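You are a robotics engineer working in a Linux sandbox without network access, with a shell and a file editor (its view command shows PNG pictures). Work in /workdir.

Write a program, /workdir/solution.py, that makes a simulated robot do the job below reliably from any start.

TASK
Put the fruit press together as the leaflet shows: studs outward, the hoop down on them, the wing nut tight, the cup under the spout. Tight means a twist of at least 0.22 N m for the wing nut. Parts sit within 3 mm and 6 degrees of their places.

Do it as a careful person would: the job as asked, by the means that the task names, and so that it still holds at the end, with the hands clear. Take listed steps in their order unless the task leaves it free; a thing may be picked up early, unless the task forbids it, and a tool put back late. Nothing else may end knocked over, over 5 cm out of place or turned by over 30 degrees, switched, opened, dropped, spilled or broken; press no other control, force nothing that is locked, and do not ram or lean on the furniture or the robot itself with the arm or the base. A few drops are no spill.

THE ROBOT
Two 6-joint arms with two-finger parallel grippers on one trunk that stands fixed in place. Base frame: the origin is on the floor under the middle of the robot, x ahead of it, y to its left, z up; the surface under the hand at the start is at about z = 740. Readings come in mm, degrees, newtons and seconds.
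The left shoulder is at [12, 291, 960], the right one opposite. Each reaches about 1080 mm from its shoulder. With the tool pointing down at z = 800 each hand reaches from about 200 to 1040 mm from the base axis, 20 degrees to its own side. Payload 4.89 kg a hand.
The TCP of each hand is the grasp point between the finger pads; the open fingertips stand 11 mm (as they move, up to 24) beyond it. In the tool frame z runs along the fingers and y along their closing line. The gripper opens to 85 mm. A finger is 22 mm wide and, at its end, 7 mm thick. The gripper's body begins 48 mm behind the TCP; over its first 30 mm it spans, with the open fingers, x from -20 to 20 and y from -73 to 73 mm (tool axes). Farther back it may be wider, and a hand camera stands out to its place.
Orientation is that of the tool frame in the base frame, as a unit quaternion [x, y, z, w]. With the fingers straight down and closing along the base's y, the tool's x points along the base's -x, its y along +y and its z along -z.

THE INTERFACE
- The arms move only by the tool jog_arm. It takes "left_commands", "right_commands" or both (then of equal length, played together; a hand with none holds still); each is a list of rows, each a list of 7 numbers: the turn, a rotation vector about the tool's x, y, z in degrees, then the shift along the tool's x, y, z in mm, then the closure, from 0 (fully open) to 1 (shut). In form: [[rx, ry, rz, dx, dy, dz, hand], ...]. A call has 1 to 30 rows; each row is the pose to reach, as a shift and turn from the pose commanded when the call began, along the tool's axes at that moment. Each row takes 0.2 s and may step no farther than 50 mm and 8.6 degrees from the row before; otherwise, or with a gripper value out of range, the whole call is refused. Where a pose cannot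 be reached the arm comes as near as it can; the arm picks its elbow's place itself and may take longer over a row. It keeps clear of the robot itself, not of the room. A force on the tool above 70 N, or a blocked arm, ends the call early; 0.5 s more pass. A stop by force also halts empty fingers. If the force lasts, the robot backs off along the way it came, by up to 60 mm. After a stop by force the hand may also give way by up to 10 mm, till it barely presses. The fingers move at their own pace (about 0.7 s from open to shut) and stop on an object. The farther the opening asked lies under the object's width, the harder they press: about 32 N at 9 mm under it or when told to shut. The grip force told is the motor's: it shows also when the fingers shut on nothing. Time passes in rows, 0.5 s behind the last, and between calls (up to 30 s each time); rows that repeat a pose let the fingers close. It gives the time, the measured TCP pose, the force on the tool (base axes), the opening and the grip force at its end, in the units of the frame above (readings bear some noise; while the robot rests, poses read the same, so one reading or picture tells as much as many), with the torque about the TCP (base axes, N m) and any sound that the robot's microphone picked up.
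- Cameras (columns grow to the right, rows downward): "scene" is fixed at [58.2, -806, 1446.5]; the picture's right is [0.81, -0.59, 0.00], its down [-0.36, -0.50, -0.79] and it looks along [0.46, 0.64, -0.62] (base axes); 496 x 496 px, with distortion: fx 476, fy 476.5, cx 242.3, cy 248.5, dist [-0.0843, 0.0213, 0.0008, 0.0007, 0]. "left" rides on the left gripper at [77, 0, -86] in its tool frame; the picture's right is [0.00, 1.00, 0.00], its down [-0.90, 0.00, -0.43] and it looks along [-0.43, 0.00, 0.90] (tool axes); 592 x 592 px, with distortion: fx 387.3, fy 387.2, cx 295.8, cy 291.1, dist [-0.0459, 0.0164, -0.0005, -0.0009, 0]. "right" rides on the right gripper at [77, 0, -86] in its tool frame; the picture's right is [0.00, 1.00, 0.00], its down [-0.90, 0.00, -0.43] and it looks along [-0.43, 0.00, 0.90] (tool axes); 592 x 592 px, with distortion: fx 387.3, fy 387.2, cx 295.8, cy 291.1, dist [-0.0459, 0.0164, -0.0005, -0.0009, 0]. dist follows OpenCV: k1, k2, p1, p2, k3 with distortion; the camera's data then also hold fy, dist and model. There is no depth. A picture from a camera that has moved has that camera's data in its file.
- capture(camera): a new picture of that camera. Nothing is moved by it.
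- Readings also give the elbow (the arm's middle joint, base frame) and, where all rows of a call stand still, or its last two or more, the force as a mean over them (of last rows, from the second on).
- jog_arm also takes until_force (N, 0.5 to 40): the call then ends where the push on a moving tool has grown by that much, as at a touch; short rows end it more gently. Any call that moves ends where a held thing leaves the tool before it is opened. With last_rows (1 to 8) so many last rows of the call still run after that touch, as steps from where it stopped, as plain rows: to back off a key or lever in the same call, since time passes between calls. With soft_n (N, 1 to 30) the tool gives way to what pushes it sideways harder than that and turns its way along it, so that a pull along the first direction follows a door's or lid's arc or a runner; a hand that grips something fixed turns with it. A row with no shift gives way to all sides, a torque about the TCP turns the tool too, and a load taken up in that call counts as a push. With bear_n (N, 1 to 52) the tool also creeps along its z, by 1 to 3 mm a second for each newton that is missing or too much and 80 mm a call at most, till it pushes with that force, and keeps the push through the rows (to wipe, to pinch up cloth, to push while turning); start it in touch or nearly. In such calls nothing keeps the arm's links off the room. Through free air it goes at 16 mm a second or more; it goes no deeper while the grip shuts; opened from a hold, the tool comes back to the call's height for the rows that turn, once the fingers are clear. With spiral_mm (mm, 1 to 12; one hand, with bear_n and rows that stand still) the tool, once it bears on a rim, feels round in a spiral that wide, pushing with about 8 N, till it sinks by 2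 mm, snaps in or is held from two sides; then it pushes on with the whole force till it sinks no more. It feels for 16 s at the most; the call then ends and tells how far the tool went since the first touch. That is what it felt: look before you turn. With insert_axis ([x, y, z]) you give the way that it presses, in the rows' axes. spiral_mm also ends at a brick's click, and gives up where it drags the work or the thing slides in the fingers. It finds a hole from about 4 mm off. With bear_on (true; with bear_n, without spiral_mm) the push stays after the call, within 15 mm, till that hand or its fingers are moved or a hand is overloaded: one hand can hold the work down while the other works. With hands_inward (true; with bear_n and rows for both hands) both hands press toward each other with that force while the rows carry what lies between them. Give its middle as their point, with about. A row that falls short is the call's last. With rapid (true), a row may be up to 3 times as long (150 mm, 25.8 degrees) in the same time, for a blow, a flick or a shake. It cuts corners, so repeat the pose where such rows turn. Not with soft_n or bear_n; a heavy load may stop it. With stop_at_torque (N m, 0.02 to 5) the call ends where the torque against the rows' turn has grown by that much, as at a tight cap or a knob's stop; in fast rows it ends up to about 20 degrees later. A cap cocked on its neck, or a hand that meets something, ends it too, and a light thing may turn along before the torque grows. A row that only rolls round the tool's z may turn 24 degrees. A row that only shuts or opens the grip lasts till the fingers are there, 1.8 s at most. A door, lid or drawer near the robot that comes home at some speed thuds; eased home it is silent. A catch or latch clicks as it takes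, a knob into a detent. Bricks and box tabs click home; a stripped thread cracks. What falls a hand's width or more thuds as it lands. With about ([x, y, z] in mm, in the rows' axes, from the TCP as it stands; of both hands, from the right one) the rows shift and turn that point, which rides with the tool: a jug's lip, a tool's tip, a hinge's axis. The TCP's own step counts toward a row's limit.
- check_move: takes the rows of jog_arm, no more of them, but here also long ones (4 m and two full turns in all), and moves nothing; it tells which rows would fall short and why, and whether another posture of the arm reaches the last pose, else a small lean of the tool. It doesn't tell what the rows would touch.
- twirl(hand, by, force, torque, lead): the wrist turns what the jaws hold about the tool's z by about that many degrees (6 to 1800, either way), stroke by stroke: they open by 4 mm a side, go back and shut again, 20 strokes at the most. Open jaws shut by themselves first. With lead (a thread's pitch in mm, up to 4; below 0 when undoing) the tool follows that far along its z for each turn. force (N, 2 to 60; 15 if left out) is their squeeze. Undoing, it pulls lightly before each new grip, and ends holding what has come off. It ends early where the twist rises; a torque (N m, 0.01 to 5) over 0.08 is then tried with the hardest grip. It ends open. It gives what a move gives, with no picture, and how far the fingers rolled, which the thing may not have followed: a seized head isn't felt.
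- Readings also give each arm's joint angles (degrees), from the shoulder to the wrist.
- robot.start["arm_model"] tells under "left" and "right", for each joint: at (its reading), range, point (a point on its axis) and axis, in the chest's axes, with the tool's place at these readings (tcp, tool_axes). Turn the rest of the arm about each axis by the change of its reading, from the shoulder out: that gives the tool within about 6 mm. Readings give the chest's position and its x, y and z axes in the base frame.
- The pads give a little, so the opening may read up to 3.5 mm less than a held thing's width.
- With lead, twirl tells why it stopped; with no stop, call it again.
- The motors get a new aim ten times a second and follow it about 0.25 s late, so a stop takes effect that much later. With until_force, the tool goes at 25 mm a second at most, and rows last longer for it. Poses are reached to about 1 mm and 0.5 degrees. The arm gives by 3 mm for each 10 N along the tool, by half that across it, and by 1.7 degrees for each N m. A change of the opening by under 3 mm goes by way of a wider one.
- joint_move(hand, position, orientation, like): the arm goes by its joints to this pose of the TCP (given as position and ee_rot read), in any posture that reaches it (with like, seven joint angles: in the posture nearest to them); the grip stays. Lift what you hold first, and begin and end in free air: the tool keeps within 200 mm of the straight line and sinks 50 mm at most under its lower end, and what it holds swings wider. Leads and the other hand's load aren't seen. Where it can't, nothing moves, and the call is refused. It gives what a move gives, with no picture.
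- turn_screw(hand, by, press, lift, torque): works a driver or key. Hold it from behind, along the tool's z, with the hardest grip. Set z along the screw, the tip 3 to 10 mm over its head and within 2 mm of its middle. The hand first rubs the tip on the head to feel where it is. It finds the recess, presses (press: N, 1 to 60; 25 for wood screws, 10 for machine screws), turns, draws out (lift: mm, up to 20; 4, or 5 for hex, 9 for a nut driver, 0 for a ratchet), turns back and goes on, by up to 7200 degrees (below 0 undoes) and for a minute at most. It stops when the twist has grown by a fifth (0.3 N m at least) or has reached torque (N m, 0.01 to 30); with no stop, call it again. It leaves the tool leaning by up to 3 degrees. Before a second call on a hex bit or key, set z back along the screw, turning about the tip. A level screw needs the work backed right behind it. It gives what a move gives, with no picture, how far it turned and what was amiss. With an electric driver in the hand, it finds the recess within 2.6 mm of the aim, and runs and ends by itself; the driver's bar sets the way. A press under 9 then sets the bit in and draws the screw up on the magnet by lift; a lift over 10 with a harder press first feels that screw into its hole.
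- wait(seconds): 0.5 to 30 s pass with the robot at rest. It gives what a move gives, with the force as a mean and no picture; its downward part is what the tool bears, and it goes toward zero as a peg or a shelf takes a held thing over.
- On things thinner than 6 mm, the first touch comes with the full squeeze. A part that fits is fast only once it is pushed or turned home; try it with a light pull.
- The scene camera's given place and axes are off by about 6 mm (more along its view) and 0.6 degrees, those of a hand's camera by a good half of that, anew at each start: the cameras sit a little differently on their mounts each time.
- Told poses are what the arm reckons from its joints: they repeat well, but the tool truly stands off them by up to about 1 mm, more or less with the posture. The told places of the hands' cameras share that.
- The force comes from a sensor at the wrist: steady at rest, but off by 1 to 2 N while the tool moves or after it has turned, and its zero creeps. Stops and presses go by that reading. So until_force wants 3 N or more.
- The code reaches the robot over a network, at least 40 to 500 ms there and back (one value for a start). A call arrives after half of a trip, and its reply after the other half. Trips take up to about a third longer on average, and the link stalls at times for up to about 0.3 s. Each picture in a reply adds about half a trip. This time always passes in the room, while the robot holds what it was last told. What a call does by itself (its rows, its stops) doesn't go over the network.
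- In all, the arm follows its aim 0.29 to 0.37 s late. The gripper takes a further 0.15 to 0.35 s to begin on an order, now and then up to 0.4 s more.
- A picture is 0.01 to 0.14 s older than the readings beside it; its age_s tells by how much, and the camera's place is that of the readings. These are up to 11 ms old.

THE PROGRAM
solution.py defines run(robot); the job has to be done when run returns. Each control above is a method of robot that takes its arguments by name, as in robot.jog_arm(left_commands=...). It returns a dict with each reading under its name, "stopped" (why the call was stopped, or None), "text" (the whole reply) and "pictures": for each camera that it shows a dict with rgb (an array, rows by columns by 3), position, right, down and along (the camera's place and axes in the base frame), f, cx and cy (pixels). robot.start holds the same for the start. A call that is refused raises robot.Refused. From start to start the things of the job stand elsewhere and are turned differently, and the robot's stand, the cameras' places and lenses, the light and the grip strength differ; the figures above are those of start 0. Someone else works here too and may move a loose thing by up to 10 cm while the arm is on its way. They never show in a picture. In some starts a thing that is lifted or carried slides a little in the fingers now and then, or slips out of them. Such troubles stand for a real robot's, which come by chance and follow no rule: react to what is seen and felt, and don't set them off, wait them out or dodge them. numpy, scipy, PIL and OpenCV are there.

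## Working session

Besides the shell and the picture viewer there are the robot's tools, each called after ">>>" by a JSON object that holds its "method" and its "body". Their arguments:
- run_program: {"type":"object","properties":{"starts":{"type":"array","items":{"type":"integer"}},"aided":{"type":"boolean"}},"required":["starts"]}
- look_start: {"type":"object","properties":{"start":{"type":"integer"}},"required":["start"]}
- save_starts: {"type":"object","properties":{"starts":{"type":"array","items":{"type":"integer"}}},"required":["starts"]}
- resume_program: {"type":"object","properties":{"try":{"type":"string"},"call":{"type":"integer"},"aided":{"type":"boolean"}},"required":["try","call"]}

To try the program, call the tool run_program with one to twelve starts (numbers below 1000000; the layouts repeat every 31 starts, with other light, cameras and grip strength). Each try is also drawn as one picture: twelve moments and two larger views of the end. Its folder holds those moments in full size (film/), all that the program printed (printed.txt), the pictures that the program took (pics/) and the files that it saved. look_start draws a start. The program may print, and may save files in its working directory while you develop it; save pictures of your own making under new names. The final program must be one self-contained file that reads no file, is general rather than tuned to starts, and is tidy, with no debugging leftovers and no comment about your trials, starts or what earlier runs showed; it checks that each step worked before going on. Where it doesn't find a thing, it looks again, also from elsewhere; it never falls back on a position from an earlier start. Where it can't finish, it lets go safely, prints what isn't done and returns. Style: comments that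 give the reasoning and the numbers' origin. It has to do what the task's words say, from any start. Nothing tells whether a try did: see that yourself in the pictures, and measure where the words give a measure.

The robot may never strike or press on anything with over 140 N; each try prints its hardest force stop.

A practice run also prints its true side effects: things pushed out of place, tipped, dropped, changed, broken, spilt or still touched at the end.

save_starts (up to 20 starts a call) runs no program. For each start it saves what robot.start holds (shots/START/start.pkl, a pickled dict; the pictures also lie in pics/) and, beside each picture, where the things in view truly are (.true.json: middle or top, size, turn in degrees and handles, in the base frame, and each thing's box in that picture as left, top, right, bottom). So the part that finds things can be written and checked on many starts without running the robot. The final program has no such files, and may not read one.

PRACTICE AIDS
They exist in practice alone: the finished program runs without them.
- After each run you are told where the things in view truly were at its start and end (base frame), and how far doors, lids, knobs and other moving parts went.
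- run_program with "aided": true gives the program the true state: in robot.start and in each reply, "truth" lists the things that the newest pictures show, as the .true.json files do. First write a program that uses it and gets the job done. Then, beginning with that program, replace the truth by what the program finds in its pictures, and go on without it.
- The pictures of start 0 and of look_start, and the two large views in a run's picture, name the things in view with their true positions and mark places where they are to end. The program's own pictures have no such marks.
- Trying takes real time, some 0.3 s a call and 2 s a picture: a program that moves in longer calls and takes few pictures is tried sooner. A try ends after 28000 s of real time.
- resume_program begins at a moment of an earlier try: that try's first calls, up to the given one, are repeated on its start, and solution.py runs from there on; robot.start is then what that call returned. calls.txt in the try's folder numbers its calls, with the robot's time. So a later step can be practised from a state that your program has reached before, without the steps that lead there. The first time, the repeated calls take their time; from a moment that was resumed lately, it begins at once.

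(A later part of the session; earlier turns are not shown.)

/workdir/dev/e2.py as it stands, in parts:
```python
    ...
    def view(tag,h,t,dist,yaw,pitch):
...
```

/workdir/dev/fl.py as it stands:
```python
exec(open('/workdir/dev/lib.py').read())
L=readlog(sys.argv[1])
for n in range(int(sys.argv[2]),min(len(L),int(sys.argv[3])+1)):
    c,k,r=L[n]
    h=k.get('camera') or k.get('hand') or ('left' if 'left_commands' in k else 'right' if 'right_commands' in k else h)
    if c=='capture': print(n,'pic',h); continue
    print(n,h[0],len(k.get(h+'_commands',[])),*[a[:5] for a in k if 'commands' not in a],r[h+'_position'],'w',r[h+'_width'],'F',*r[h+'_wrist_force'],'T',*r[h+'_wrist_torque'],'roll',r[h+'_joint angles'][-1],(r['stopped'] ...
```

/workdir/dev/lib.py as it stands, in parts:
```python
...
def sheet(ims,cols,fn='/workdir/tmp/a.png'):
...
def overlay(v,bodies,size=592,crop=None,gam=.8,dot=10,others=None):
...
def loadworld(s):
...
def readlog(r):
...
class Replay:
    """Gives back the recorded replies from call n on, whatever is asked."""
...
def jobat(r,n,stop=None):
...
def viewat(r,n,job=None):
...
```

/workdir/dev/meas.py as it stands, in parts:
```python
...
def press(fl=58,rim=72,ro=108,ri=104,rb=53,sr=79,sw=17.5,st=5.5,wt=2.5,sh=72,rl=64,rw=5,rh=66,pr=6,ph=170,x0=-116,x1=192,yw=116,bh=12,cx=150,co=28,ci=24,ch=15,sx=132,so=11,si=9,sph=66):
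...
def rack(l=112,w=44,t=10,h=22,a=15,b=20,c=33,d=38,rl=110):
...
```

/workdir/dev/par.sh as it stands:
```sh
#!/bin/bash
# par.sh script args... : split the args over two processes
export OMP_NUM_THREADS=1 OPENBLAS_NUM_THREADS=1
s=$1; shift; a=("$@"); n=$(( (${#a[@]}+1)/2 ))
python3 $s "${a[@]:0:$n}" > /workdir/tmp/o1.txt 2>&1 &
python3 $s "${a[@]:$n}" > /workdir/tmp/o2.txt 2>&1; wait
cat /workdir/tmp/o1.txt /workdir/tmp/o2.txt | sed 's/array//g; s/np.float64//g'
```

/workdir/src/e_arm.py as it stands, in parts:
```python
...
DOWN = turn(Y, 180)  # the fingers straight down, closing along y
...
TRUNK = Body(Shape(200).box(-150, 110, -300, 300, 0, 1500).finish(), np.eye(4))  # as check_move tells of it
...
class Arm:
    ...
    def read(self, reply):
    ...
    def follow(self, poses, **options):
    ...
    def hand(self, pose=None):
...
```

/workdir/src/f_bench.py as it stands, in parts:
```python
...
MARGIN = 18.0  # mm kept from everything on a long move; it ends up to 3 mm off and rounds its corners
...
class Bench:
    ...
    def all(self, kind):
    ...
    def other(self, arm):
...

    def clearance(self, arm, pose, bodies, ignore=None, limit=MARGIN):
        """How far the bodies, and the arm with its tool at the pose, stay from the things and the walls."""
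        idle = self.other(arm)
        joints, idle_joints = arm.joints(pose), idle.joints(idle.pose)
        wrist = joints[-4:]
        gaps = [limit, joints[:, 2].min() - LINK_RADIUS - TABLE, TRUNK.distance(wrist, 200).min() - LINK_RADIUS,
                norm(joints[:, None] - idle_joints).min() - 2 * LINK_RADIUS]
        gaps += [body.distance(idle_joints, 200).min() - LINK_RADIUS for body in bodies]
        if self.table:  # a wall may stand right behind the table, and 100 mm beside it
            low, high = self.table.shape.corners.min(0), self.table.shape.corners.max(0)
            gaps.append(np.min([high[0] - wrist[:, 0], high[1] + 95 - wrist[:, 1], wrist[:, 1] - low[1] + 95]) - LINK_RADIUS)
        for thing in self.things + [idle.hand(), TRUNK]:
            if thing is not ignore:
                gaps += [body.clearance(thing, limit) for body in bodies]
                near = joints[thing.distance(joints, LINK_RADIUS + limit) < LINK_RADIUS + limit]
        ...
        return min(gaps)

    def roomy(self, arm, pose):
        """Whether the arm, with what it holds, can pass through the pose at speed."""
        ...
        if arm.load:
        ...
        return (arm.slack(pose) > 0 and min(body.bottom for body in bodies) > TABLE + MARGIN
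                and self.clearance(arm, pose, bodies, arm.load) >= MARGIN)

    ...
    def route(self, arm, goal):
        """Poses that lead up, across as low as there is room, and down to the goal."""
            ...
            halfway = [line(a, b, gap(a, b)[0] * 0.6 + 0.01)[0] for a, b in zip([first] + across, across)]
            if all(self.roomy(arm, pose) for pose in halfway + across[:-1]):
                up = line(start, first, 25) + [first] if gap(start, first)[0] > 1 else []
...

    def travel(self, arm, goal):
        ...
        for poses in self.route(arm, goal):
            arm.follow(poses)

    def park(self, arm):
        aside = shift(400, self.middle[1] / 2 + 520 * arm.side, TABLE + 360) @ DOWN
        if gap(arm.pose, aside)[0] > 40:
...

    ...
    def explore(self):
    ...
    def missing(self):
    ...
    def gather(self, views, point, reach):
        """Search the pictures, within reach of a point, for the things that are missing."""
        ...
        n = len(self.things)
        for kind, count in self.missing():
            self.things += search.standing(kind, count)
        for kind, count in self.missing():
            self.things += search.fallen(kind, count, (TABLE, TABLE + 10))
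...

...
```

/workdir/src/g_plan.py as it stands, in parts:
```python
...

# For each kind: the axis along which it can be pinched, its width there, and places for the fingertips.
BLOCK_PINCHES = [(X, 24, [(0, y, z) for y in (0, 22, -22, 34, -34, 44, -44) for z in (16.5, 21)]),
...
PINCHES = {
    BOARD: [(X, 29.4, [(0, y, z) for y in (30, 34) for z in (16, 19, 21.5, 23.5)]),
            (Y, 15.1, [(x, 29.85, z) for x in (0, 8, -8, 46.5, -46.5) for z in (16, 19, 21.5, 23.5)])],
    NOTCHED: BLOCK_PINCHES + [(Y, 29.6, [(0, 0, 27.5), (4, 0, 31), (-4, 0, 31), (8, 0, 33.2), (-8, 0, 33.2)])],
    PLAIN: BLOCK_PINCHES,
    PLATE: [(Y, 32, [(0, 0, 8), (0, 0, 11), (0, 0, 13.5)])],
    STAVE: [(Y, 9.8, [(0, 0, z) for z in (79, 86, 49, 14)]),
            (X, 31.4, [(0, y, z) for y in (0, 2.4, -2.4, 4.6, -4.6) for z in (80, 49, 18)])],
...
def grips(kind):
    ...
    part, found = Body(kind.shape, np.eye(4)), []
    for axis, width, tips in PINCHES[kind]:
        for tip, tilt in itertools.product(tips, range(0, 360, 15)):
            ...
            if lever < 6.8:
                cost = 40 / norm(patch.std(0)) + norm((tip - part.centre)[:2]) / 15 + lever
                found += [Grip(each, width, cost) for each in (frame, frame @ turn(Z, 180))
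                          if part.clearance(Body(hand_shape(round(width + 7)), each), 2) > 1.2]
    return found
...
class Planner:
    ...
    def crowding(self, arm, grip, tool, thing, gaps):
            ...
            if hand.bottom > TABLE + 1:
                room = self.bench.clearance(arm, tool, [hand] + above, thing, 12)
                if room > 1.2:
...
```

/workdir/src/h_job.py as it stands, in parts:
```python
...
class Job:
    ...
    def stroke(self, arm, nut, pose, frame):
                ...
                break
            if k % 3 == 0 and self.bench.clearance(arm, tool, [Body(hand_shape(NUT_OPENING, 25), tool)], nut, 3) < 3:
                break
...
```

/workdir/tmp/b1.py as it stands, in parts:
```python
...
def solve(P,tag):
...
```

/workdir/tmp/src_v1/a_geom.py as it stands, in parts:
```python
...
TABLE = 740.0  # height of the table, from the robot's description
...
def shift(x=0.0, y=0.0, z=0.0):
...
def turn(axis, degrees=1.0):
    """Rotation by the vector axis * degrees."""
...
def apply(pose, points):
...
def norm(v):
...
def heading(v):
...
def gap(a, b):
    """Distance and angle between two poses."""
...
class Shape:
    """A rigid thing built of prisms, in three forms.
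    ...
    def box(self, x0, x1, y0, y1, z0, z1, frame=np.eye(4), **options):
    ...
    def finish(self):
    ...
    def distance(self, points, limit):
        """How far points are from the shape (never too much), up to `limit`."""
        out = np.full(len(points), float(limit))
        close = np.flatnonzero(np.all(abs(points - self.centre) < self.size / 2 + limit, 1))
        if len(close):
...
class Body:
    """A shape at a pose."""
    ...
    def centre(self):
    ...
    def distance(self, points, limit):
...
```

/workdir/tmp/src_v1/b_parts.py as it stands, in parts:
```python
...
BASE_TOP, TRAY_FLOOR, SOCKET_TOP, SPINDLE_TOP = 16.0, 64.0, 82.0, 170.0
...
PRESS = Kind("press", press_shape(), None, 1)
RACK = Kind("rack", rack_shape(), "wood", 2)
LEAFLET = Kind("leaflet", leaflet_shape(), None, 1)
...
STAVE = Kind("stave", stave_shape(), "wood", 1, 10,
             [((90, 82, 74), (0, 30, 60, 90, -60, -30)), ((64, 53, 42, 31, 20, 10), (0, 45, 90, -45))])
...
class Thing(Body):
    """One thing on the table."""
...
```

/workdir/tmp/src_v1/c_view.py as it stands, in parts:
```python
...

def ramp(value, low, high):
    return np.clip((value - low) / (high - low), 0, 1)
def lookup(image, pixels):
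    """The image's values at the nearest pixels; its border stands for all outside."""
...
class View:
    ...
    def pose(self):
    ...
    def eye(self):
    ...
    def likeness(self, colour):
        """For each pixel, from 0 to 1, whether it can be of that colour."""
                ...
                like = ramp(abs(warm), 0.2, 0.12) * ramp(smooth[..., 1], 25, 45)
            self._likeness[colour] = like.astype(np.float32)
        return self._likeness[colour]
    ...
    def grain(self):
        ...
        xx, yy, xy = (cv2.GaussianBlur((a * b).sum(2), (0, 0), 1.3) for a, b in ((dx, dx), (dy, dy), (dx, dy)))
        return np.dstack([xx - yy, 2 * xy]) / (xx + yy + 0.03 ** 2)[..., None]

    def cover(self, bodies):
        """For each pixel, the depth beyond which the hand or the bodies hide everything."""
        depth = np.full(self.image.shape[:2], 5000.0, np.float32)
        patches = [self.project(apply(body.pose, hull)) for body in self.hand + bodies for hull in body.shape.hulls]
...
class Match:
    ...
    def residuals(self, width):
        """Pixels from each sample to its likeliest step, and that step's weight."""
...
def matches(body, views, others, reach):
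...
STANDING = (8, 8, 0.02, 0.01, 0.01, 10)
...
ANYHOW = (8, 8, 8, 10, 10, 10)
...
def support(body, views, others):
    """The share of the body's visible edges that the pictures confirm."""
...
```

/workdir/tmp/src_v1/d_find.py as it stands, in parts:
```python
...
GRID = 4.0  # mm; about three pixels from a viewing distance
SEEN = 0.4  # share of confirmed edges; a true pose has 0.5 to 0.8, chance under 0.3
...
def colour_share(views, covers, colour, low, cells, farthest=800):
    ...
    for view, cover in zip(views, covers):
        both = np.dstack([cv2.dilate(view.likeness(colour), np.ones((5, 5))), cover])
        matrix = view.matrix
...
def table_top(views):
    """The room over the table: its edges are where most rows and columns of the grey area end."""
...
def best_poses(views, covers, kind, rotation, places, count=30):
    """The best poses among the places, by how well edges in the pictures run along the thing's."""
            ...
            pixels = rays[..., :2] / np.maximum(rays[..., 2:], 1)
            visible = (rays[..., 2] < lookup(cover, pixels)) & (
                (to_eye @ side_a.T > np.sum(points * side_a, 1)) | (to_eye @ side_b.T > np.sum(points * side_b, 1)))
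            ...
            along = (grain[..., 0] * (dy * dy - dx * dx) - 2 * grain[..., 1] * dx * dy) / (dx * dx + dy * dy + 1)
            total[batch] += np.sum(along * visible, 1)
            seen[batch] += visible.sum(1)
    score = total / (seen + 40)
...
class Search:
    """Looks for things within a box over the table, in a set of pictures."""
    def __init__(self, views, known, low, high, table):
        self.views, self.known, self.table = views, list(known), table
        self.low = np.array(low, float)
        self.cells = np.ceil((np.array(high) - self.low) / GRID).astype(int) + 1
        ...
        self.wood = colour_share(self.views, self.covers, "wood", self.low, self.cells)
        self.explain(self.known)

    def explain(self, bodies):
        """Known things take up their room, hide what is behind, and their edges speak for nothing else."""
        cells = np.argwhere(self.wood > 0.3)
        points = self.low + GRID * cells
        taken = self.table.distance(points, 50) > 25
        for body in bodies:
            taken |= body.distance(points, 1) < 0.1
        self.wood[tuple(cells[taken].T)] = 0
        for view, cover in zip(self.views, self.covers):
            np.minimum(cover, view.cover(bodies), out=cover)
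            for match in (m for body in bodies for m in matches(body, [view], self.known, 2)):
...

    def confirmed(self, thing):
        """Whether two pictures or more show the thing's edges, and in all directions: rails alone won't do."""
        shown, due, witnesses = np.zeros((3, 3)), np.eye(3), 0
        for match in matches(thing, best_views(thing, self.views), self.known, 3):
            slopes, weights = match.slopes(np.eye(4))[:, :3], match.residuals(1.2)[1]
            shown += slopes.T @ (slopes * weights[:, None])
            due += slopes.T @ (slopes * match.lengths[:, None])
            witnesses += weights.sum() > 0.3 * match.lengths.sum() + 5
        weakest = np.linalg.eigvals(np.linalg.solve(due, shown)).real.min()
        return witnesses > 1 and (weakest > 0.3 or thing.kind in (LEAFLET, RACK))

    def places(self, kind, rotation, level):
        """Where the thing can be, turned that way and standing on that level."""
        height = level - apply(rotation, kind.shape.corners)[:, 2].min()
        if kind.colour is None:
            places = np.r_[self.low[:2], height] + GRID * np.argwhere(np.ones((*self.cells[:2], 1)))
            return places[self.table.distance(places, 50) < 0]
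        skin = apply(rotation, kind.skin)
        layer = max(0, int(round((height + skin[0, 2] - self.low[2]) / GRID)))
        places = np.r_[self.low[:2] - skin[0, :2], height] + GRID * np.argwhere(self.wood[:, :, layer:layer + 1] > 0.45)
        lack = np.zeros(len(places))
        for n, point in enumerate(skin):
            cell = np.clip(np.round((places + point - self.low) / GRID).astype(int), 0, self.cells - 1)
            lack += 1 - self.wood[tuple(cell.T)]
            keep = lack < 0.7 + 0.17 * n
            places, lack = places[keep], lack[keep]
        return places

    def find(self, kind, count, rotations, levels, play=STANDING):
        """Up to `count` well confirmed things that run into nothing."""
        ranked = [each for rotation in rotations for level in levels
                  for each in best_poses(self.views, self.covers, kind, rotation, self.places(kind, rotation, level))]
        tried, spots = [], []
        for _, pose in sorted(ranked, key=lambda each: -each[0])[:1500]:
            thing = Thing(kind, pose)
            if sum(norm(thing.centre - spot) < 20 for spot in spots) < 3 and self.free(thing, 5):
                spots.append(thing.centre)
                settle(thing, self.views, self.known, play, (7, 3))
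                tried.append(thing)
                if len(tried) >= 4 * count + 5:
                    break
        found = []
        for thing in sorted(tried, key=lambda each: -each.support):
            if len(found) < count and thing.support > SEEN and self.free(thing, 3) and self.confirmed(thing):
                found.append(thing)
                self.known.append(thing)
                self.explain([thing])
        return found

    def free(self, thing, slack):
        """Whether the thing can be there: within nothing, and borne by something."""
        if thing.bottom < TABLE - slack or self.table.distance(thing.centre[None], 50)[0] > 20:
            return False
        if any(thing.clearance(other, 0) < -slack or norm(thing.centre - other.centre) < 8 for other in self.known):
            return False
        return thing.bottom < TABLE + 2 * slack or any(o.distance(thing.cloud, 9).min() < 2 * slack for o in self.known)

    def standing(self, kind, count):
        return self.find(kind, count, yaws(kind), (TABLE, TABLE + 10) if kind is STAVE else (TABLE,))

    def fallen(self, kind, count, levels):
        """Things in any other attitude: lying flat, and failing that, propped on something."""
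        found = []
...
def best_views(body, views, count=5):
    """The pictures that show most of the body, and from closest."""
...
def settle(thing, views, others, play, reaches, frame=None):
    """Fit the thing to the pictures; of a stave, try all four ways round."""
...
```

```bash
cd /workdir && python - <<'E'
def sub(p,*pairs):
    s=open(p).read()
    for a,b in zip(pairs[::2],pairs[1::2]):
        assert s.count(a)==1,(p,a,s.count(a))
        s=s.replace(a,b)
    open(p,'w').write(s)
open('dev/ed.py','w').write('''def sub(p,*pairs):
    import glob
    p=glob.glob('/workdir/src/'+p+'_*.py')[0]; s=open(p).read()
    for a,b in zip(pairs[::2],pairs[1::2]):
        if isinstance(a,tuple):
            assert s.count(a[0])==1,(p,a,s.count(a[0]))
            i=s.index(a[0]); j=s.index(a[1],i+1) if a[1] else len(s); s=s[:i]+b+s[j:]
        else:
            assert s.count(a)==1,(p,a,s.count(a))
            s=s.replace(a,b)
    open(p,'w').write(s)
''')
exec(open('dev/ed.py').read())
sub('a','''        out = np.full(len(points), float(limit))
        close''','''        if len(points) > 20000:  # in portions, to spare memory
            return np.concatenate([self.distance(portion, limit) for portion in np.array_split(points, len(points) // 10000)])
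        out = np.full(len(points), float(limit))
        close''')
sub('c','like.astype(np.float32)','like.astype(np.float16)','''return np.dstack([xx - yy, 2 * xy]) / (xx + yy + 0.03 ** 2)[..., None]''','''return np.float16(np.dstack([xx - yy, 2 * xy]) / (xx + yy + 0.03 ** 2)[..., None])''')
sub('d','cv2.dilate(view.likeness(colour), np.ones((5, 5)))','cv2.dilate(np.float32(view.likeness(colour)), np.ones((5, 5)))',
'''        cells = np.argwhere(self.wood > 0.3)
        points = self.low + GRID * cells
        taken = self.table.distance(points, 50) > 25
        for body in bodies:
            taken |= body.distance(points, 1) < 0.1
        self.wood[tuple(cells[taken].T)] = 0
''','''        for cells in np.array_split(np.argwhere(self.wood > 0.3), 8):
            points = self.low + GRID * cells
            taken = self.table.distance(points, 50) > 25
            for body in bodies:
                taken |= body.distance(points, 1) < 0.1
            self.wood[tuple(cells[taken].T)] = 0
''')
sub('f',('    def clearance(','        wrist = joints[-4:]'),'''    def parked(self, arm):
        return shift(400, self.middle[1] / 2 + 520 * arm.side, TABLE + 360) @ DOWN

    def clearance(self, arm, pose, bodies, ignore=(), limit=MARGIN, idle_pose=None):
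        """How far the bodies, and the arm with its tool at the pose, stay from all else; the other arm counts as parked."""
        idle = self.other(arm)
        idle_pose = self.parked(idle) if idle_pose is None else idle_pose
        joints, idle_joints = arm.joints(pose), idle.joints(idle_pose)
''','idle.hand(), TRUNK]:\n            if thing is not ignore:','idle.hand(idle_pose), TRUNK]:\n            if thing not in ignore:',
'def roomy(self, arm, pose):','def roomy(self, arm, pose, idle_pose=None):','bodies, arm.load) >= MARGIN','bodies, [arm.load], MARGIN, idle_pose) >= MARGIN',
'self.roomy(arm, pose) for pose in halfway','self.roomy(arm, pose, self.other(arm).pose) for pose in halfway',
('        aside = shift(400','                arm.follow(poses)\n\n    # ---- looking'),'''        if gap(arm.pose, self.parked(arm))[0] > 40:
            for poses in self.route(arm, self.parked(arm)):
''')
sub('g','[hand] + above, thing, 12)','[hand] + above, [thing], 12)',
'''# For each kind: the axis along which it can be pinched, its width there, and places for the fingertips.''','''# For each kind, the surest first: the axis along which it can be pinched, its width there, and places for the fingertips.''',
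'for z in (79, 86, 49, 14)','for z in (72, 76, 79, 86, 49, 14)',
'''    for axis, width, tips in PINCHES[kind]:''','''    for rank, (axis, width, tips) in enumerate(PINCHES[kind]):''',
'''                cost = 40 / norm(patch.std(0)) + norm((tip - part.centre)[:2]) / 15 + lever
''','''                narrow, wide = np.sqrt(np.linalg.eigvalsh(np.cov(patch.T)) + 0.5)
                cost = 6 * rank + 16 / narrow + 20 / wide + norm((tip - part.centre)[:2]) / 15 + lever
''')
sub('h','tool)], nut, 3) < 3','tool)], [nut], 3) < 3')
E
cat >> dev/lib.py <<'E'
def viewsbetween(r,a,b,job):
    L=readlog(r); return [viewat(r,n,job) for n in range(a,b+1) if L[n][0]=='capture' and L[n][1]['camera']!='scene']
def truthfit(kind,c,V,known,play=ANYHOW):
    """best pose of a thing near a point, searched with no colour or confirmation tests"""
    S=Search(V,[t for t in known if t.kind is PRESS],np.r_[c[:2],TABLE+2]-(80,80,0),np.r_[c[:2],TABLE+150]+(80,80,0),Body(Shape(200).box(0,1500,-1200,1200,600,1200).finish(),np.eye(4)))
    return S
E
cat > tmp/t.py <<'E'
exec(open('/workdir/dev/lib.py').read())
ims=[]
job=jobat('017_start74',70); print([t.centre[:2].round() for t in job.bench.all(STAVE)]); print(job.bench.table.shape.corners[[0,2]])
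for r,a,bb,sn,later,c in (('017_start69',1,42,70,424,(737,444,752)),('017_start66',340,352,352,610,(727,229,747)),('017_start74',1,42,70,None,(369,632,799))):
    job=jobat(r,sn); V=viewsbetween(r,a,bb,job); b=job.bench
    if later: t=min(jobat(r,later).bench.all(STAVE),key=lambda t:norm(t.centre-c))
    else: t=Thing(STAVE,shift(369,632,750)@turn(Z,59))
    settle(t,V,b.things,ANYHOW,(7,3)); S=Search(V,b.things,t.centre*[1,1,0]+(-100,-100,742),t.centre*[1,1,0]+(100,100,940),b.table)
    print(r,t.support,S.free(t,3),S.confirmed(t),[round(support(t,[v],b.things),2) for v in best_views(t,V)])
    sk=apply(t.pose,STAVE.skin); print('wood',S.wood[tuple(np.clip(np.round((sk-S.low)/GRID).astype(int),0,S.cells-1).T)].round(1))
    ims+=[overlay(v,[t],300,np.r_[t.centre,90],dot=6,others=b.things) for v in (best_views(t,V,3)*3)[:3]]
sheet(ims,5)
E
python tmp/t.py
```

```text
[array([552., 427.]), array([636., 404.]), array([383., 342.]), array([294., 201.]), array([450., 571.]), array([282., 531.]), array([412., 715.]), array([295., 732.]), array([477., 458.])]
[[ 260. -548.  640.]
 [ 980.  948.  640.]]
017_start69 0.7428981971287164 True True [np.float64(0.79), np.float64(0.68), np.float64(0.77), np.float64(0.68), np.float64(0.69)]
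wood [1. 1. 1. 1. 1. 1. 1. 1. 1. 1. 1. 1. 1. 1. 1. 1. 1. 1. 1. 1. 1. 1. 1. 1.]
017_start66 0.8449009789405589 True True [np.float64(0.83), np.float64(0.81), np.float64(0.84)]
wood [1. 1. 1. 1. 1. 1. 1. 1. 1. 1. 1. 1. 1. 1. 1. 1. 1. 1. 1. 1. 1. 1. 1. 1.]
017_start74 0.708642549242553 False True [np.float64(0.67), np.float64(0.67), np.float64(0.72), np.float64(0.6), np.float64(0.71)]
wood [1. 1. 1. 1. 1. 1. 1. 1. 1. 1. 1. 1. 1. 1. 1. 1. 1. 1. 1. 1. 1. 1. 1. 1.]
```

View /workdir/tmp/a.png

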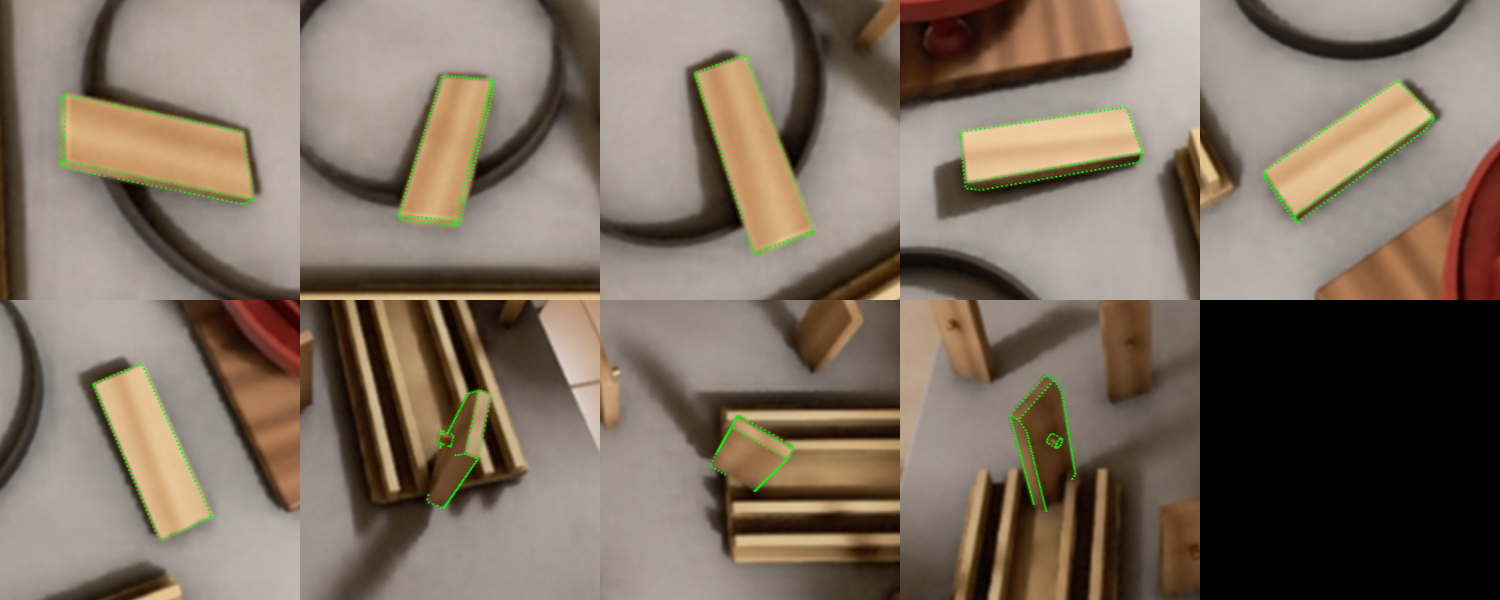

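```bash
cd /workdir && cat > tmp/t.py <<'E'
exec(open('/workdir/dev/lib.py').read())
_s=settle
def settle(t,*a,**k):
    p=t.pose; _s(t,*a,**k)
    if norm(t.centre-C)<30: print('   try',Body(t.shape,p).centre.round(),p[2,:3].round(2),'->',t.centre.round(),t.pose[2,:3].round(2),'sup %.2f bottom %.1f'%(t.support,t.bottom-TABLE),[(o.kind.name,round(float(t.clearance(o,0)),1)) for o in b.things if t.clearance(o,0)<0])
    else: N.append(round(float(t.support),2))
for r,a,bb,sn,C in (('017_start69',1,42,70,(737,444,752)),('017_start66',340,352,352,(727,229,747)),('017_start74',1,42,70,(369,632,799))):
    job=jobat(r,sn); V=viewsbetween(r,a,bb,job); b=job.bench; N=[]
    print(r); b.gather(V,np.array(C,float),200); print(N)
print([(t.centre,heading(t.pose[:,0])) for t in b.all(RACK)])
E
python tmp/t.py; python dev/fl.py 017_start66 338 346
```

```text
017_start69
70 gather [] missing [('stave', 1)]
[0.25, 0.24, 0.31, 0.28, 0.32, 0.33, 0.33, 0.3, 0.3, 0.65, 0.62, 0.57, 0.61, 0.73, 0.63, 0.53, 0.58, 0.59, 0.47, 0.45, 0.59, 0.41, 0.47, 0.49, 0.46, 0.57, 0.51]
017_start66
352 gather [] missing [('stave', 1)]
[0.31, 0.29, 0.24, 0.36, 0.29, 0.28, 0.38, 0.32, 0.25, 0.67, 0.7, 0.69, 0.72, 0.66, 0.7, 0.52, 0.59, 0.56, 0.5, 0.54, 0.48, 0.5, 0.51, 0.33, 0.51, 0.51, 0.56]
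017_start74
   try [361. 638. 799.] [0. 0. 1.] -> [369. 631. 799.] [ 0. -0.  1.] sup 0.70 bottom 10.0 [('rack', -3.6)]
   try [370. 630. 799.] [0. 0. 1.] -> [369. 631. 799.] [ 0. -0.  1.] sup 0.70 bottom 10.0 [('rack', -3.6)]
   try [359. 635. 799.] [0. 0. 1.] -> [369. 631. 799.] [ 0. -0.  1.] sup 0.70 bottom 10.0 [('rack', -3.6)]
   try [365. 609. 799.] [0. 0. 1.] -> [366. 607. 799.] [ 0. -0.  1.] sup 0.28 bottom 10.0 [('rack', -2.1)]
70 gather [] missing [('stave', 1)]
[0.25, 0.26, 0.3, 0.2, 0.26, 0.68, 0.54, 0.49, 0.57, 0.56, 0.6, 0.68, 0.55, 0.61, 0.45, 0.48, 0.52, 0.57, 0.51, 0.54, 0.49, 0.56, 0.5]
[(array([357.82, 514.21, 752.8 ]), np.float64(90.10169549119897))]
338 r 12 [692.4, 220.2, 1037.3] w 8.3 F -0.2 -0.9 2.0 T 0.04 -0.06 -0.03 roll 118.8 
339 r 9 [693.1, 219.7, 876.5] w 8.3 F -0.4 0.2 2.3 T -0.14 -0.06 -0.02 roll 118.7 
340 r 4 [693.2, 219.8, 866.1] w 8.3 F -0.8 -0.8 1.2 T 0.04 -0.15 -0.03 roll 118.7 
341 r 16 until [692.4, 220.0, 855.6] w 8.3 F 0.5 0.4 0.5 T -0.05 0.05 -0.01 roll 118.8 row 12 (right hand): the force on the tool changed by as mu
342 r 1 [692.4, 220.0, 855.6] w 30.1 F 0.1 0.0 -0.2 T -0.01 0.02 -0.02 roll 118.8 
343 r 6 [691.7, 219.3, 905.1] w 30.1 F 0.9 0.3 -0.1 T -0.02 0.14 0.0 roll 118.8 
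344 r 1 [691.7, 219.3, 905.1] w 85.1 F 0.6 0.5 -0.8 T -0.04 0.1 -0.01 roll 118.8 
345 r 22 [555.5, -410.8, 1052.3] w 85.1 F -0.4 1.3 1.3 T -0.22 -0.1 -0.07 roll 6.7 
346 r 8 [400.7, -492.6, 1099.0] w 85.1 F -1.4 0.9 1.4 T -0.15 -0.26 -0.07 roll -34.8 
```

```bash
cd /workdir && cat > tmp/t.py <<'E'
exec(open('/workdir/dev/lib.py').read())
r='017_start74'; job=jobat(r,70); V=viewsbetween(r,1,70,job); b=job.bench; k=b.all(RACK)[0]
t=Thing(STAVE,shift(369,632,750)@turn(Z,59)); settle(t,V,b.things,STANDING,(7,3))
print(support(k,V,b.things))
for dy in (-15,-10,-5,0,5):
    q=Thing(RACK,shift(y=dy)@k.pose); settle(q,V,[t],STANDING,(3,3)); print(q.centre,q.support)
sheet([overlay(v,[t,k],450,np.r_[(t.centre+k.centre)/2,150],dot=6) for v in best_views(k,V,3)],3)
E
python tmp/t.py
```

```text
0.5720958061802015
[357.14 500.7  752.81] 0.5815502425994272
[357.13 505.84 752.81] 0.5951696819149355
[357.13 510.08 752.81] 0.6128766487977925
[357.14 513.79 752.81] 0.6315475990292203
[357.13 518.01 752.81] 0.6080863298632462
```

View /workdir/tmp/a.png

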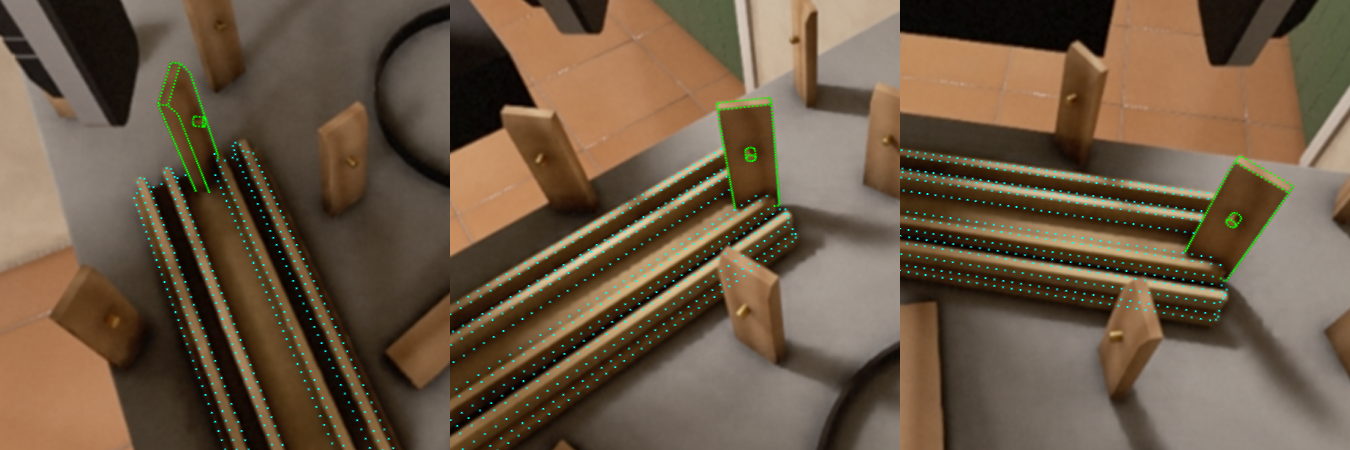

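```bash
cd /workdir && python - <<'E'
exec(open('dev/ed.py').read())
sub('d','''            visible = (rays[..., 2] < lookup(cover, pixels)) & (''','''            behind = lookup(cover, pixels)
            visible = (rays[..., 2] < behind) & (''',
'''            total[batch] += np.sum(along * visible, 1)
''','''            # An edge against the bare table is rarely there by chance, so it counts more.
            total[batch] += np.sum(along * visible * np.where(behind < FAR, 1, 1.5), 1)
''',
('    def confirmed(','    def find('),'''    def confirmed(self, thing):
        """Whether two pictures or more show edges of the thing's own, and in all directions: rails alone won't do."""
        shown, due, witnesses = np.zeros((3, 3)), np.eye(3), 0
        for match in matches(thing, best_views(thing, self.views), self.known, 3):
            own = lookup(self.covers[self.views.index(match.view)], match.pixels) > 0
            slopes, weights, lengths = match.slopes(np.eye(4))[:, :3], match.residuals(1.2)[1] * own, match.lengths * (0.5 + own / 2)
            shown += slopes.T @ (slopes * weights[:, None])
            due += slopes.T @ (slopes * lengths[:, None])
            witnesses += weights.sum() > 0.3 * lengths.sum() + 5
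        weakest = np.linalg.eigvals(np.linalg.solve(due, shown)).real.min()
        self.debug.append((thing, weakest, witnesses))
        return witnesses > 1 and (weakest > 0.3 or thing.kind in (LEAFLET, RACK))

    def places(self, kind, rotation, level):
        """Where the thing can be, turned that way and standing on that level."""
        height = level - apply(rotation, kind.shape.corners)[:, 2].min()
        skin = apply(rotation, kind.skin)
        layer = max(0, int(round((height + skin[0, 2] - self.low[2]) / GRID)))
        possible = self.wood[:, :, layer:layer + 1] > (0.45 if kind.colour else -1)
        places = np.r_[self.low[:2] - skin[0, :2], height] + GRID * np.argwhere(possible)
        if level > TABLE + 30:  # only the press is that high
            places = places[norm((places + skin.mean(0) - self.known[0].pose[:3, 3])[:, :2]) < 115]
        if kind.colour is None:
            return places[self.table.distance(places, 50) < 0]
        lack = np.zeros(len(places))
        for n, point in enumerate(skin if len(places) else ()):
            cell = np.clip(np.round((places + point - self.low) / GRID).astype(int), 0, self.cells - 1)
            lack += 1 - self.wood[tuple(cell.T)]
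            keep = lack < 0.7 + 0.17 * n
            places, lack = places[keep], lack[keep]
        return places

''',
('    def find(','    def standing('),'''    def find(self, kind, count, rotations, levels, play=STANDING):
        """Up to `count` well confirmed things that run into nothing."""
        ranked = [each for rotation in rotations for each in best_poses(
            self.views, self.covers, kind, rotation, np.vstack([self.places(kind, rotation, level) for level in levels]))]
        candidates = (Thing(kind, pose) for _, pose in sorted(ranked, key=lambda each: -each[0])[:3000])
        found, spots = [], []
        for _ in range(4):  # a few at a time, since the first few nearly always do
            tried = []
            for thing in candidates:
                if sum(norm(thing.centre - spot) < 20 for spot in spots) < 3 and self.free(thing, 5):
                    spots.append(thing.centre)
                    settle(thing, self.views, self.known, play, (7, 3))
                    tried.append(thing)
                    if len(tried) >= 4 * (count - len(found)) + 5:
                        break
            for thing in sorted(tried, key=lambda each: -each.support):
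                if thing.support > SEEN and self.free(thing, 3) and self.confirmed(thing):
                    found.append(thing)
                    self.known.append(thing)
                    self.explain([thing])
                if len(found) == count:
                    return found
        return found

    def free(self, thing, slack):
        """Whether the thing can be there: borne by something, and within nothing but a thin rail of the rack."""
        if thing.bottom < TABLE - slack or self.table.distance(thing.centre[None], 50)[0] > 20:
            return False
        if any(thing.clearance(other, 0) < -slack - 3 * (other.kind is RACK) or norm(thing.centre - other.centre) < 8
               for other in self.known):
            return False
        return thing.bottom < TABLE + 2 * slack or any(o.distance(thing.cloud, 9).min() < 2 * slack for o in self.known)

''',
'''        self.views, self.known, self.table = views, list(known), table
''','''        self.views, self.known, self.table = views, list(known), table  # the press is the first thing known
        self.debug = DEBUG
''')
sub('c','np.full(self.image.shape[:2], 5000.0, np.float32)','np.full(self.image.shape[:2], FAR, np.float32)','def ramp(value','FAR = 5000.0  # a depth beyond everything\n\n\ndef ramp(value')
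sub('f','''        for kind, count in self.missing():
            self.things += search.fallen(kind, count, (TABLE, TABLE + 10))
''','''        for levels in ((0, 10), np.r_[17, 25, TRAY_FLOOR:SPINDLE_TOP:8]):  # on the table; on the rack or the press
            for kind, count in self.missing():
                self.things += search.fallen(kind, count, np.add(TABLE, levels))
''')
E
echo "DEBUG=[]" >> dev/z_dev.py
cat > tmp/d3.py <<'E'
exec(open('/workdir/dev/lib.py').read())
import json,resource
note=lambda *a:None
class Done(Exception): pass
for r in sys.argv[1:]:
    t0=time.time(); DEBUG[:]=[]
    if '_' in r:
        s=int(r.split('start')[1]); L=readlog(r); job=Job(Replay(r,0)); b=job.bench
        ns=[n for n in range(4,min(len(L),75)) if L[n][0]=='capture'][:18]
        def look_at(*a):
            if not ns: raise Done
            return viewat(r,ns.pop(0),job)
        b.look_at=look_at
        try: b.explore()
        except Done: pass
    else:
        s=int(r); D,C,V,W=loadworld(s)
        class R: start=D['start']
        job=Job(R()); b=job.bench; b.press=W[0]; b.things=[t for t in W if t.kind in(PRESS,LEAFLET)]; b.table=table_top(V); b.gather(V,b.press.pose[:3,3],900)
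    acc=[(w,t) for t,w,k in DEBUG if t in b.things and t.kind not in (LEAFLET,RACK)]; rej=[(w,t) for t,w,k in DEBUG if t not in b.things]
    f=lambda e:'%s %.2f/%.2f'%(e[1].kind.name[:5],e[0],e[1].support)
    print(r,'missing',[(k.name,c) for k,c in b.missing()],'leaflet',len(b.all(LEAFLET)),'low',[f(e) for e in sorted(acc,key=lambda e:e[0])[:2]],'rej',[f(e)+str(e[1].centre.round()) for e in sorted(rej,key=lambda e:-e[0])[:1]],
      'fallen',[(t.centre.round(),round(float(t.support),2)) for t in b.things if t.kind in PINCHES and not t.stands],'%ds %dMB'%(time.time()-t0,resource.getrusage(0).ru_maxrss/1000),flush=True)
E
time dev/par.sh tmp/d3.py 017_start{62,63,65,66,67,68,69,71,72,74,75,78} 1 7 8 19 24 26 27 28
```

```text
Still running in the background as job /tmp/bash_jobs.1000/878c7707d537 (pid 5908).
```

```bash
cd /workdir && cat tmp/o1.txt tmp/o2.txt | sed 's/array//g' | cut -c1-230
```

```text
017_start62 missing [('stave', 1)] leaflet 0 low ['stave 0.47/0.68', 'stave 0.50/0.68'] rej ['stave 0.07/0.42[441. 238. 790.]'] fallen [] 350s 449MB
017_start63 missing [] leaflet 0 low ['stave 0.41/0.73', 'stave 0.45/0.69'] rej [] fallen [] 33s 455MB
017_start65 missing [] leaflet 0 low ['stave 0.34/0.54', 'stave 0.35/0.42'] rej ['stave 0.29/0.65[611. 370. 799.]'] fallen [(([1020., -149.,  763.]), 0.42)] 147s 455MB
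017_start66 missing [] leaflet 0 low ['stave 0.50/0.72', 'stave 0.50/0.63'] rej [] fallen [] 28s 471MB
017_start67 missing [('stave', 1)] leaflet 0 low ['stave 0.39/0.57', 'stave 0.51/0.64'] rej ['stave 0.28/0.51[488. 204. 799.]'] fallen [] 327s 471MB
017_start68 missing [] leaflet 0 low ['stave 0.41/0.66', 'stave 0.41/0.64'] rej [] fallen [] 31s 476MB
017_start69 missing [] leaflet 0 low ['stave 0.42/0.60', 'stave 0.46/0.64'] rej ['stave 0.01/0.59[1025. -610.  789.]'] fallen [(([736., 442., 753.]), 0.76)] 94s 476MB
017_start71 missing [] leaflet 0 low ['stave 0.32/0.43', 'stave 0.41/0.68'] rej ['stave 0.19/0.72[427. 361. 799.]'] fallen [(([789., -81., 767.]), 0.43)] 80s 501MB
017_start72 missing [] leaflet 0 low ['stave 0.46/0.55', 'stave 0.51/0.62'] rej ['stave 0.03/0.43[ 302. -593.  789.]'] fallen [(([520., 327., 757.]), 0.83)] 75s 501MB
017_start75 missing [] leaflet 0 low ['stave 0.49/0.67', 'stave 0.57/0.72'] rej ['stave 0.06/0.46[ 443. -543.  789.]'] fallen [(([673., 510., 745.]), 0.84), (([685., 444., 748.]), 0.79)] 87s 444MB
017_start78 missing [] leaflet 0 low ['stave 0.33/0.44', 'stave 0.56/0.67'] rej ['stave 0.25/0.59[712. 477. 799.]'] fallen [(([1099.,   21.,  765.]), 0.44)] 89s 473MB
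1 missing [] leaflet 1 low ['stave 0.35/0.61', 'stave 0.36/0.61'] rej ['notch 0.25/0.47[ 637. -563.  757.]'] fallen [(([ 637., -563.,  755.]), 0.66)] 71s 473MB
7 missing [] leaflet 1 low ['stave 0.49/0.65', 'wing  0.49/0.58'] rej ['stave 0.07/0.44[ 489. -488.  789.]'] fallen [(([735., 443., 752.]), 0.79)] 89s 502MB
8 missing [] leaflet 1 low ['wing  0.39/0.43', 'stave 0.45/0.52'] rej ['stave 0.02/0.41[ 541. -449.  789.]'] fallen [(([772., 377., 747.]), 0.77), (([866., 401., 748.]), 0.67)] 106s 528MB
19 missing [('stave', 1)] leaflet 1 low ['stave 0.52/0.65', 'stave 0.53/0.65'] rej ['stave 0.11/0.47[ 912. -607.  775.]'] fallen [] 269s 530MB
24 missing [] leaflet 1 low ['stave 0.31/0.64', 'stave 0.41/0.59'] rej ['stave 0.05/0.41[ 440. -427.  789.]'] fallen [(([629., 656., 757.]), 0.73)] 104s 530MB
26 missing [] leaflet 1 low ['stave 0.39/0.60', 'stave 0.40/0.55'] rej [] fallen [(([314., 165., 752.]), 0.74)] 94s 530MB
27 missing [] leaflet 1 low ['stave 0.50/0.69', 'stave 0.53/0.72'] rej [] fallen [(([606., 288., 747.]), 0.8)] 79s 530MB
```

```bash
cd /workdir && kill -- -$(cat /tmp/bash_jobs.1000/878c7707d537/pid) 2>/dev/null; python - <<'E'
import pickle,glob
for f in sorted(glob.glob('/workdir/runs/017_*/snap[47]?.pkl')): print(f[18:],sum(t[0]=='leaflet' for t in pickle.load(open(f,'rb'))['things']),end='; ')
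exec(open('dev/ed.py').read())
sub('d',('        skin = apply(rotation, kind.skin)\n        layer','        if level >'),'''        skin = apply(rotation, kind.skin if kind.colour else [(0, 0, 0)])
        layer = max(0, int(round((height + skin[0, 2] - self.low[2]) / GRID)))
        possible = self.wood[:, :, layer:layer + 1] > (0.45 if kind.colour else -1)
        places = np.r_[self.low[:2] - skin[0, :2], height] + GRID * np.argwhere(possible)
''','''        if level > TABLE + 30:  # only the press is that high
            places = places[norm((places + skin.mean(0) - self.known[0].pose[:3, 3])[:, :2]) < 115]
''','''        if level > TABLE + 10:  # something must be under it
            cells = np.clip((places + skin.mean(0) - self.low)[:, :2] // GRID, 0, self.cells[:2] - 1).astype(int)
            places = places[self.tops[tuple(cells.T)] > level - 5]
''','''        self.views, self.known, self.table = views, list(known), table  # the press is the first thing known
''','''        self.views, self.known, self.table = views, list(known), table
''','''        self.explain(self.known)

''','''        self.tops = np.full(self.cells[:2], TABLE)  # how high the known things are around each place
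        self.explain(self.known)

''','''        for view, cover in zip(self.views, self.covers):
            np.minimum''','''        for x, y, z in (point for body in bodies if body.kind is not LEAFLET for point in body.cloud):
            i, j = np.maximum(((x, y) - self.low[:2]) // GRID, -5).astype(int)
            patch = self.tops[max(0, i - 4):i + 5, max(0, j - 4):j + 5]
            np.maximum(patch, z, out=patch)
        for view, cover in zip(self.views, self.covers):
            np.minimum''',
'match.lengths * (0.5 + own / 2)','match.lengths * own')
E
time timeout 570 dev/par.sh tmp/d3.py 017_start{62,65,67,71,74,78} 1 24 | cut -c1-250
```

```text
start66/snap43.pkl 1; start67/snap43.pkl 1; start68/snap43.pkl 1; start68/snap77.pkl 1; start69/snap70.pkl 1; start72/snap42.pkl 1; start72/snap79.pkl 1; start74/snap70.pkl 1; start75/snap42.pkl 1; 017_start62 missing [('stave', 1)] leaflet 1 low ['stave 0.51/0.70', 'stave 0.52/0.68'] rej ['stave 0.11/0.52[436. 210. 782.]'] fallen [] 253s 451MB
017_start65 missing [] leaflet 1 low ['stave 0.35/0.54', 'stave 0.45/0.65'] rej [] fallen [] 33s 459MB
017_start67 missing [] leaflet 1 low ['stave 0.38/0.51', 'stave 0.39/0.57'] rej [] fallen [] 34s 464MB
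017_start71 missing [] leaflet 1 low ['stave 0.52/0.72', 'stave 0.56/0.68'] rej ['stave 0.05/0.66[ 291. -635.  789.]'] fallen [] 33s 481MB
017_start74 missing [] leaflet 1 low ['stave 0.48/0.63', 'stave 0.55/0.64'] rej ['stave 0.08/0.46[ 254. -477.  789.]'] fallen [(([477., 458., 747.]), 0.85)] 121s 464MB
017_start78 missing [] leaflet 1 low ['stave 0.51/0.59', 'stave 0.56/0.67'] rej [] fallen [] 34s 475MB
1 missing [] leaflet 1 low ['stave 0.38/0.61', 'stave 0.43/0.54'] rej ['notch 0.25/0.47[ 637. -563.  757.]'] fallen [(([ 637., -563.,  755.]), 0.66)] 74s 475MB
24 missing [] leaflet 1 low ['stave 0.41/0.59', 'stave 0.47/0.65'] rej ['stave 0.05/0.41[ 440. -427.  789.]'] fallen [(([629., 656., 757.]), 0.73)] 99s 499MB
real	5m55.375s
user	11m16.735s
sys	0m4.076s
```

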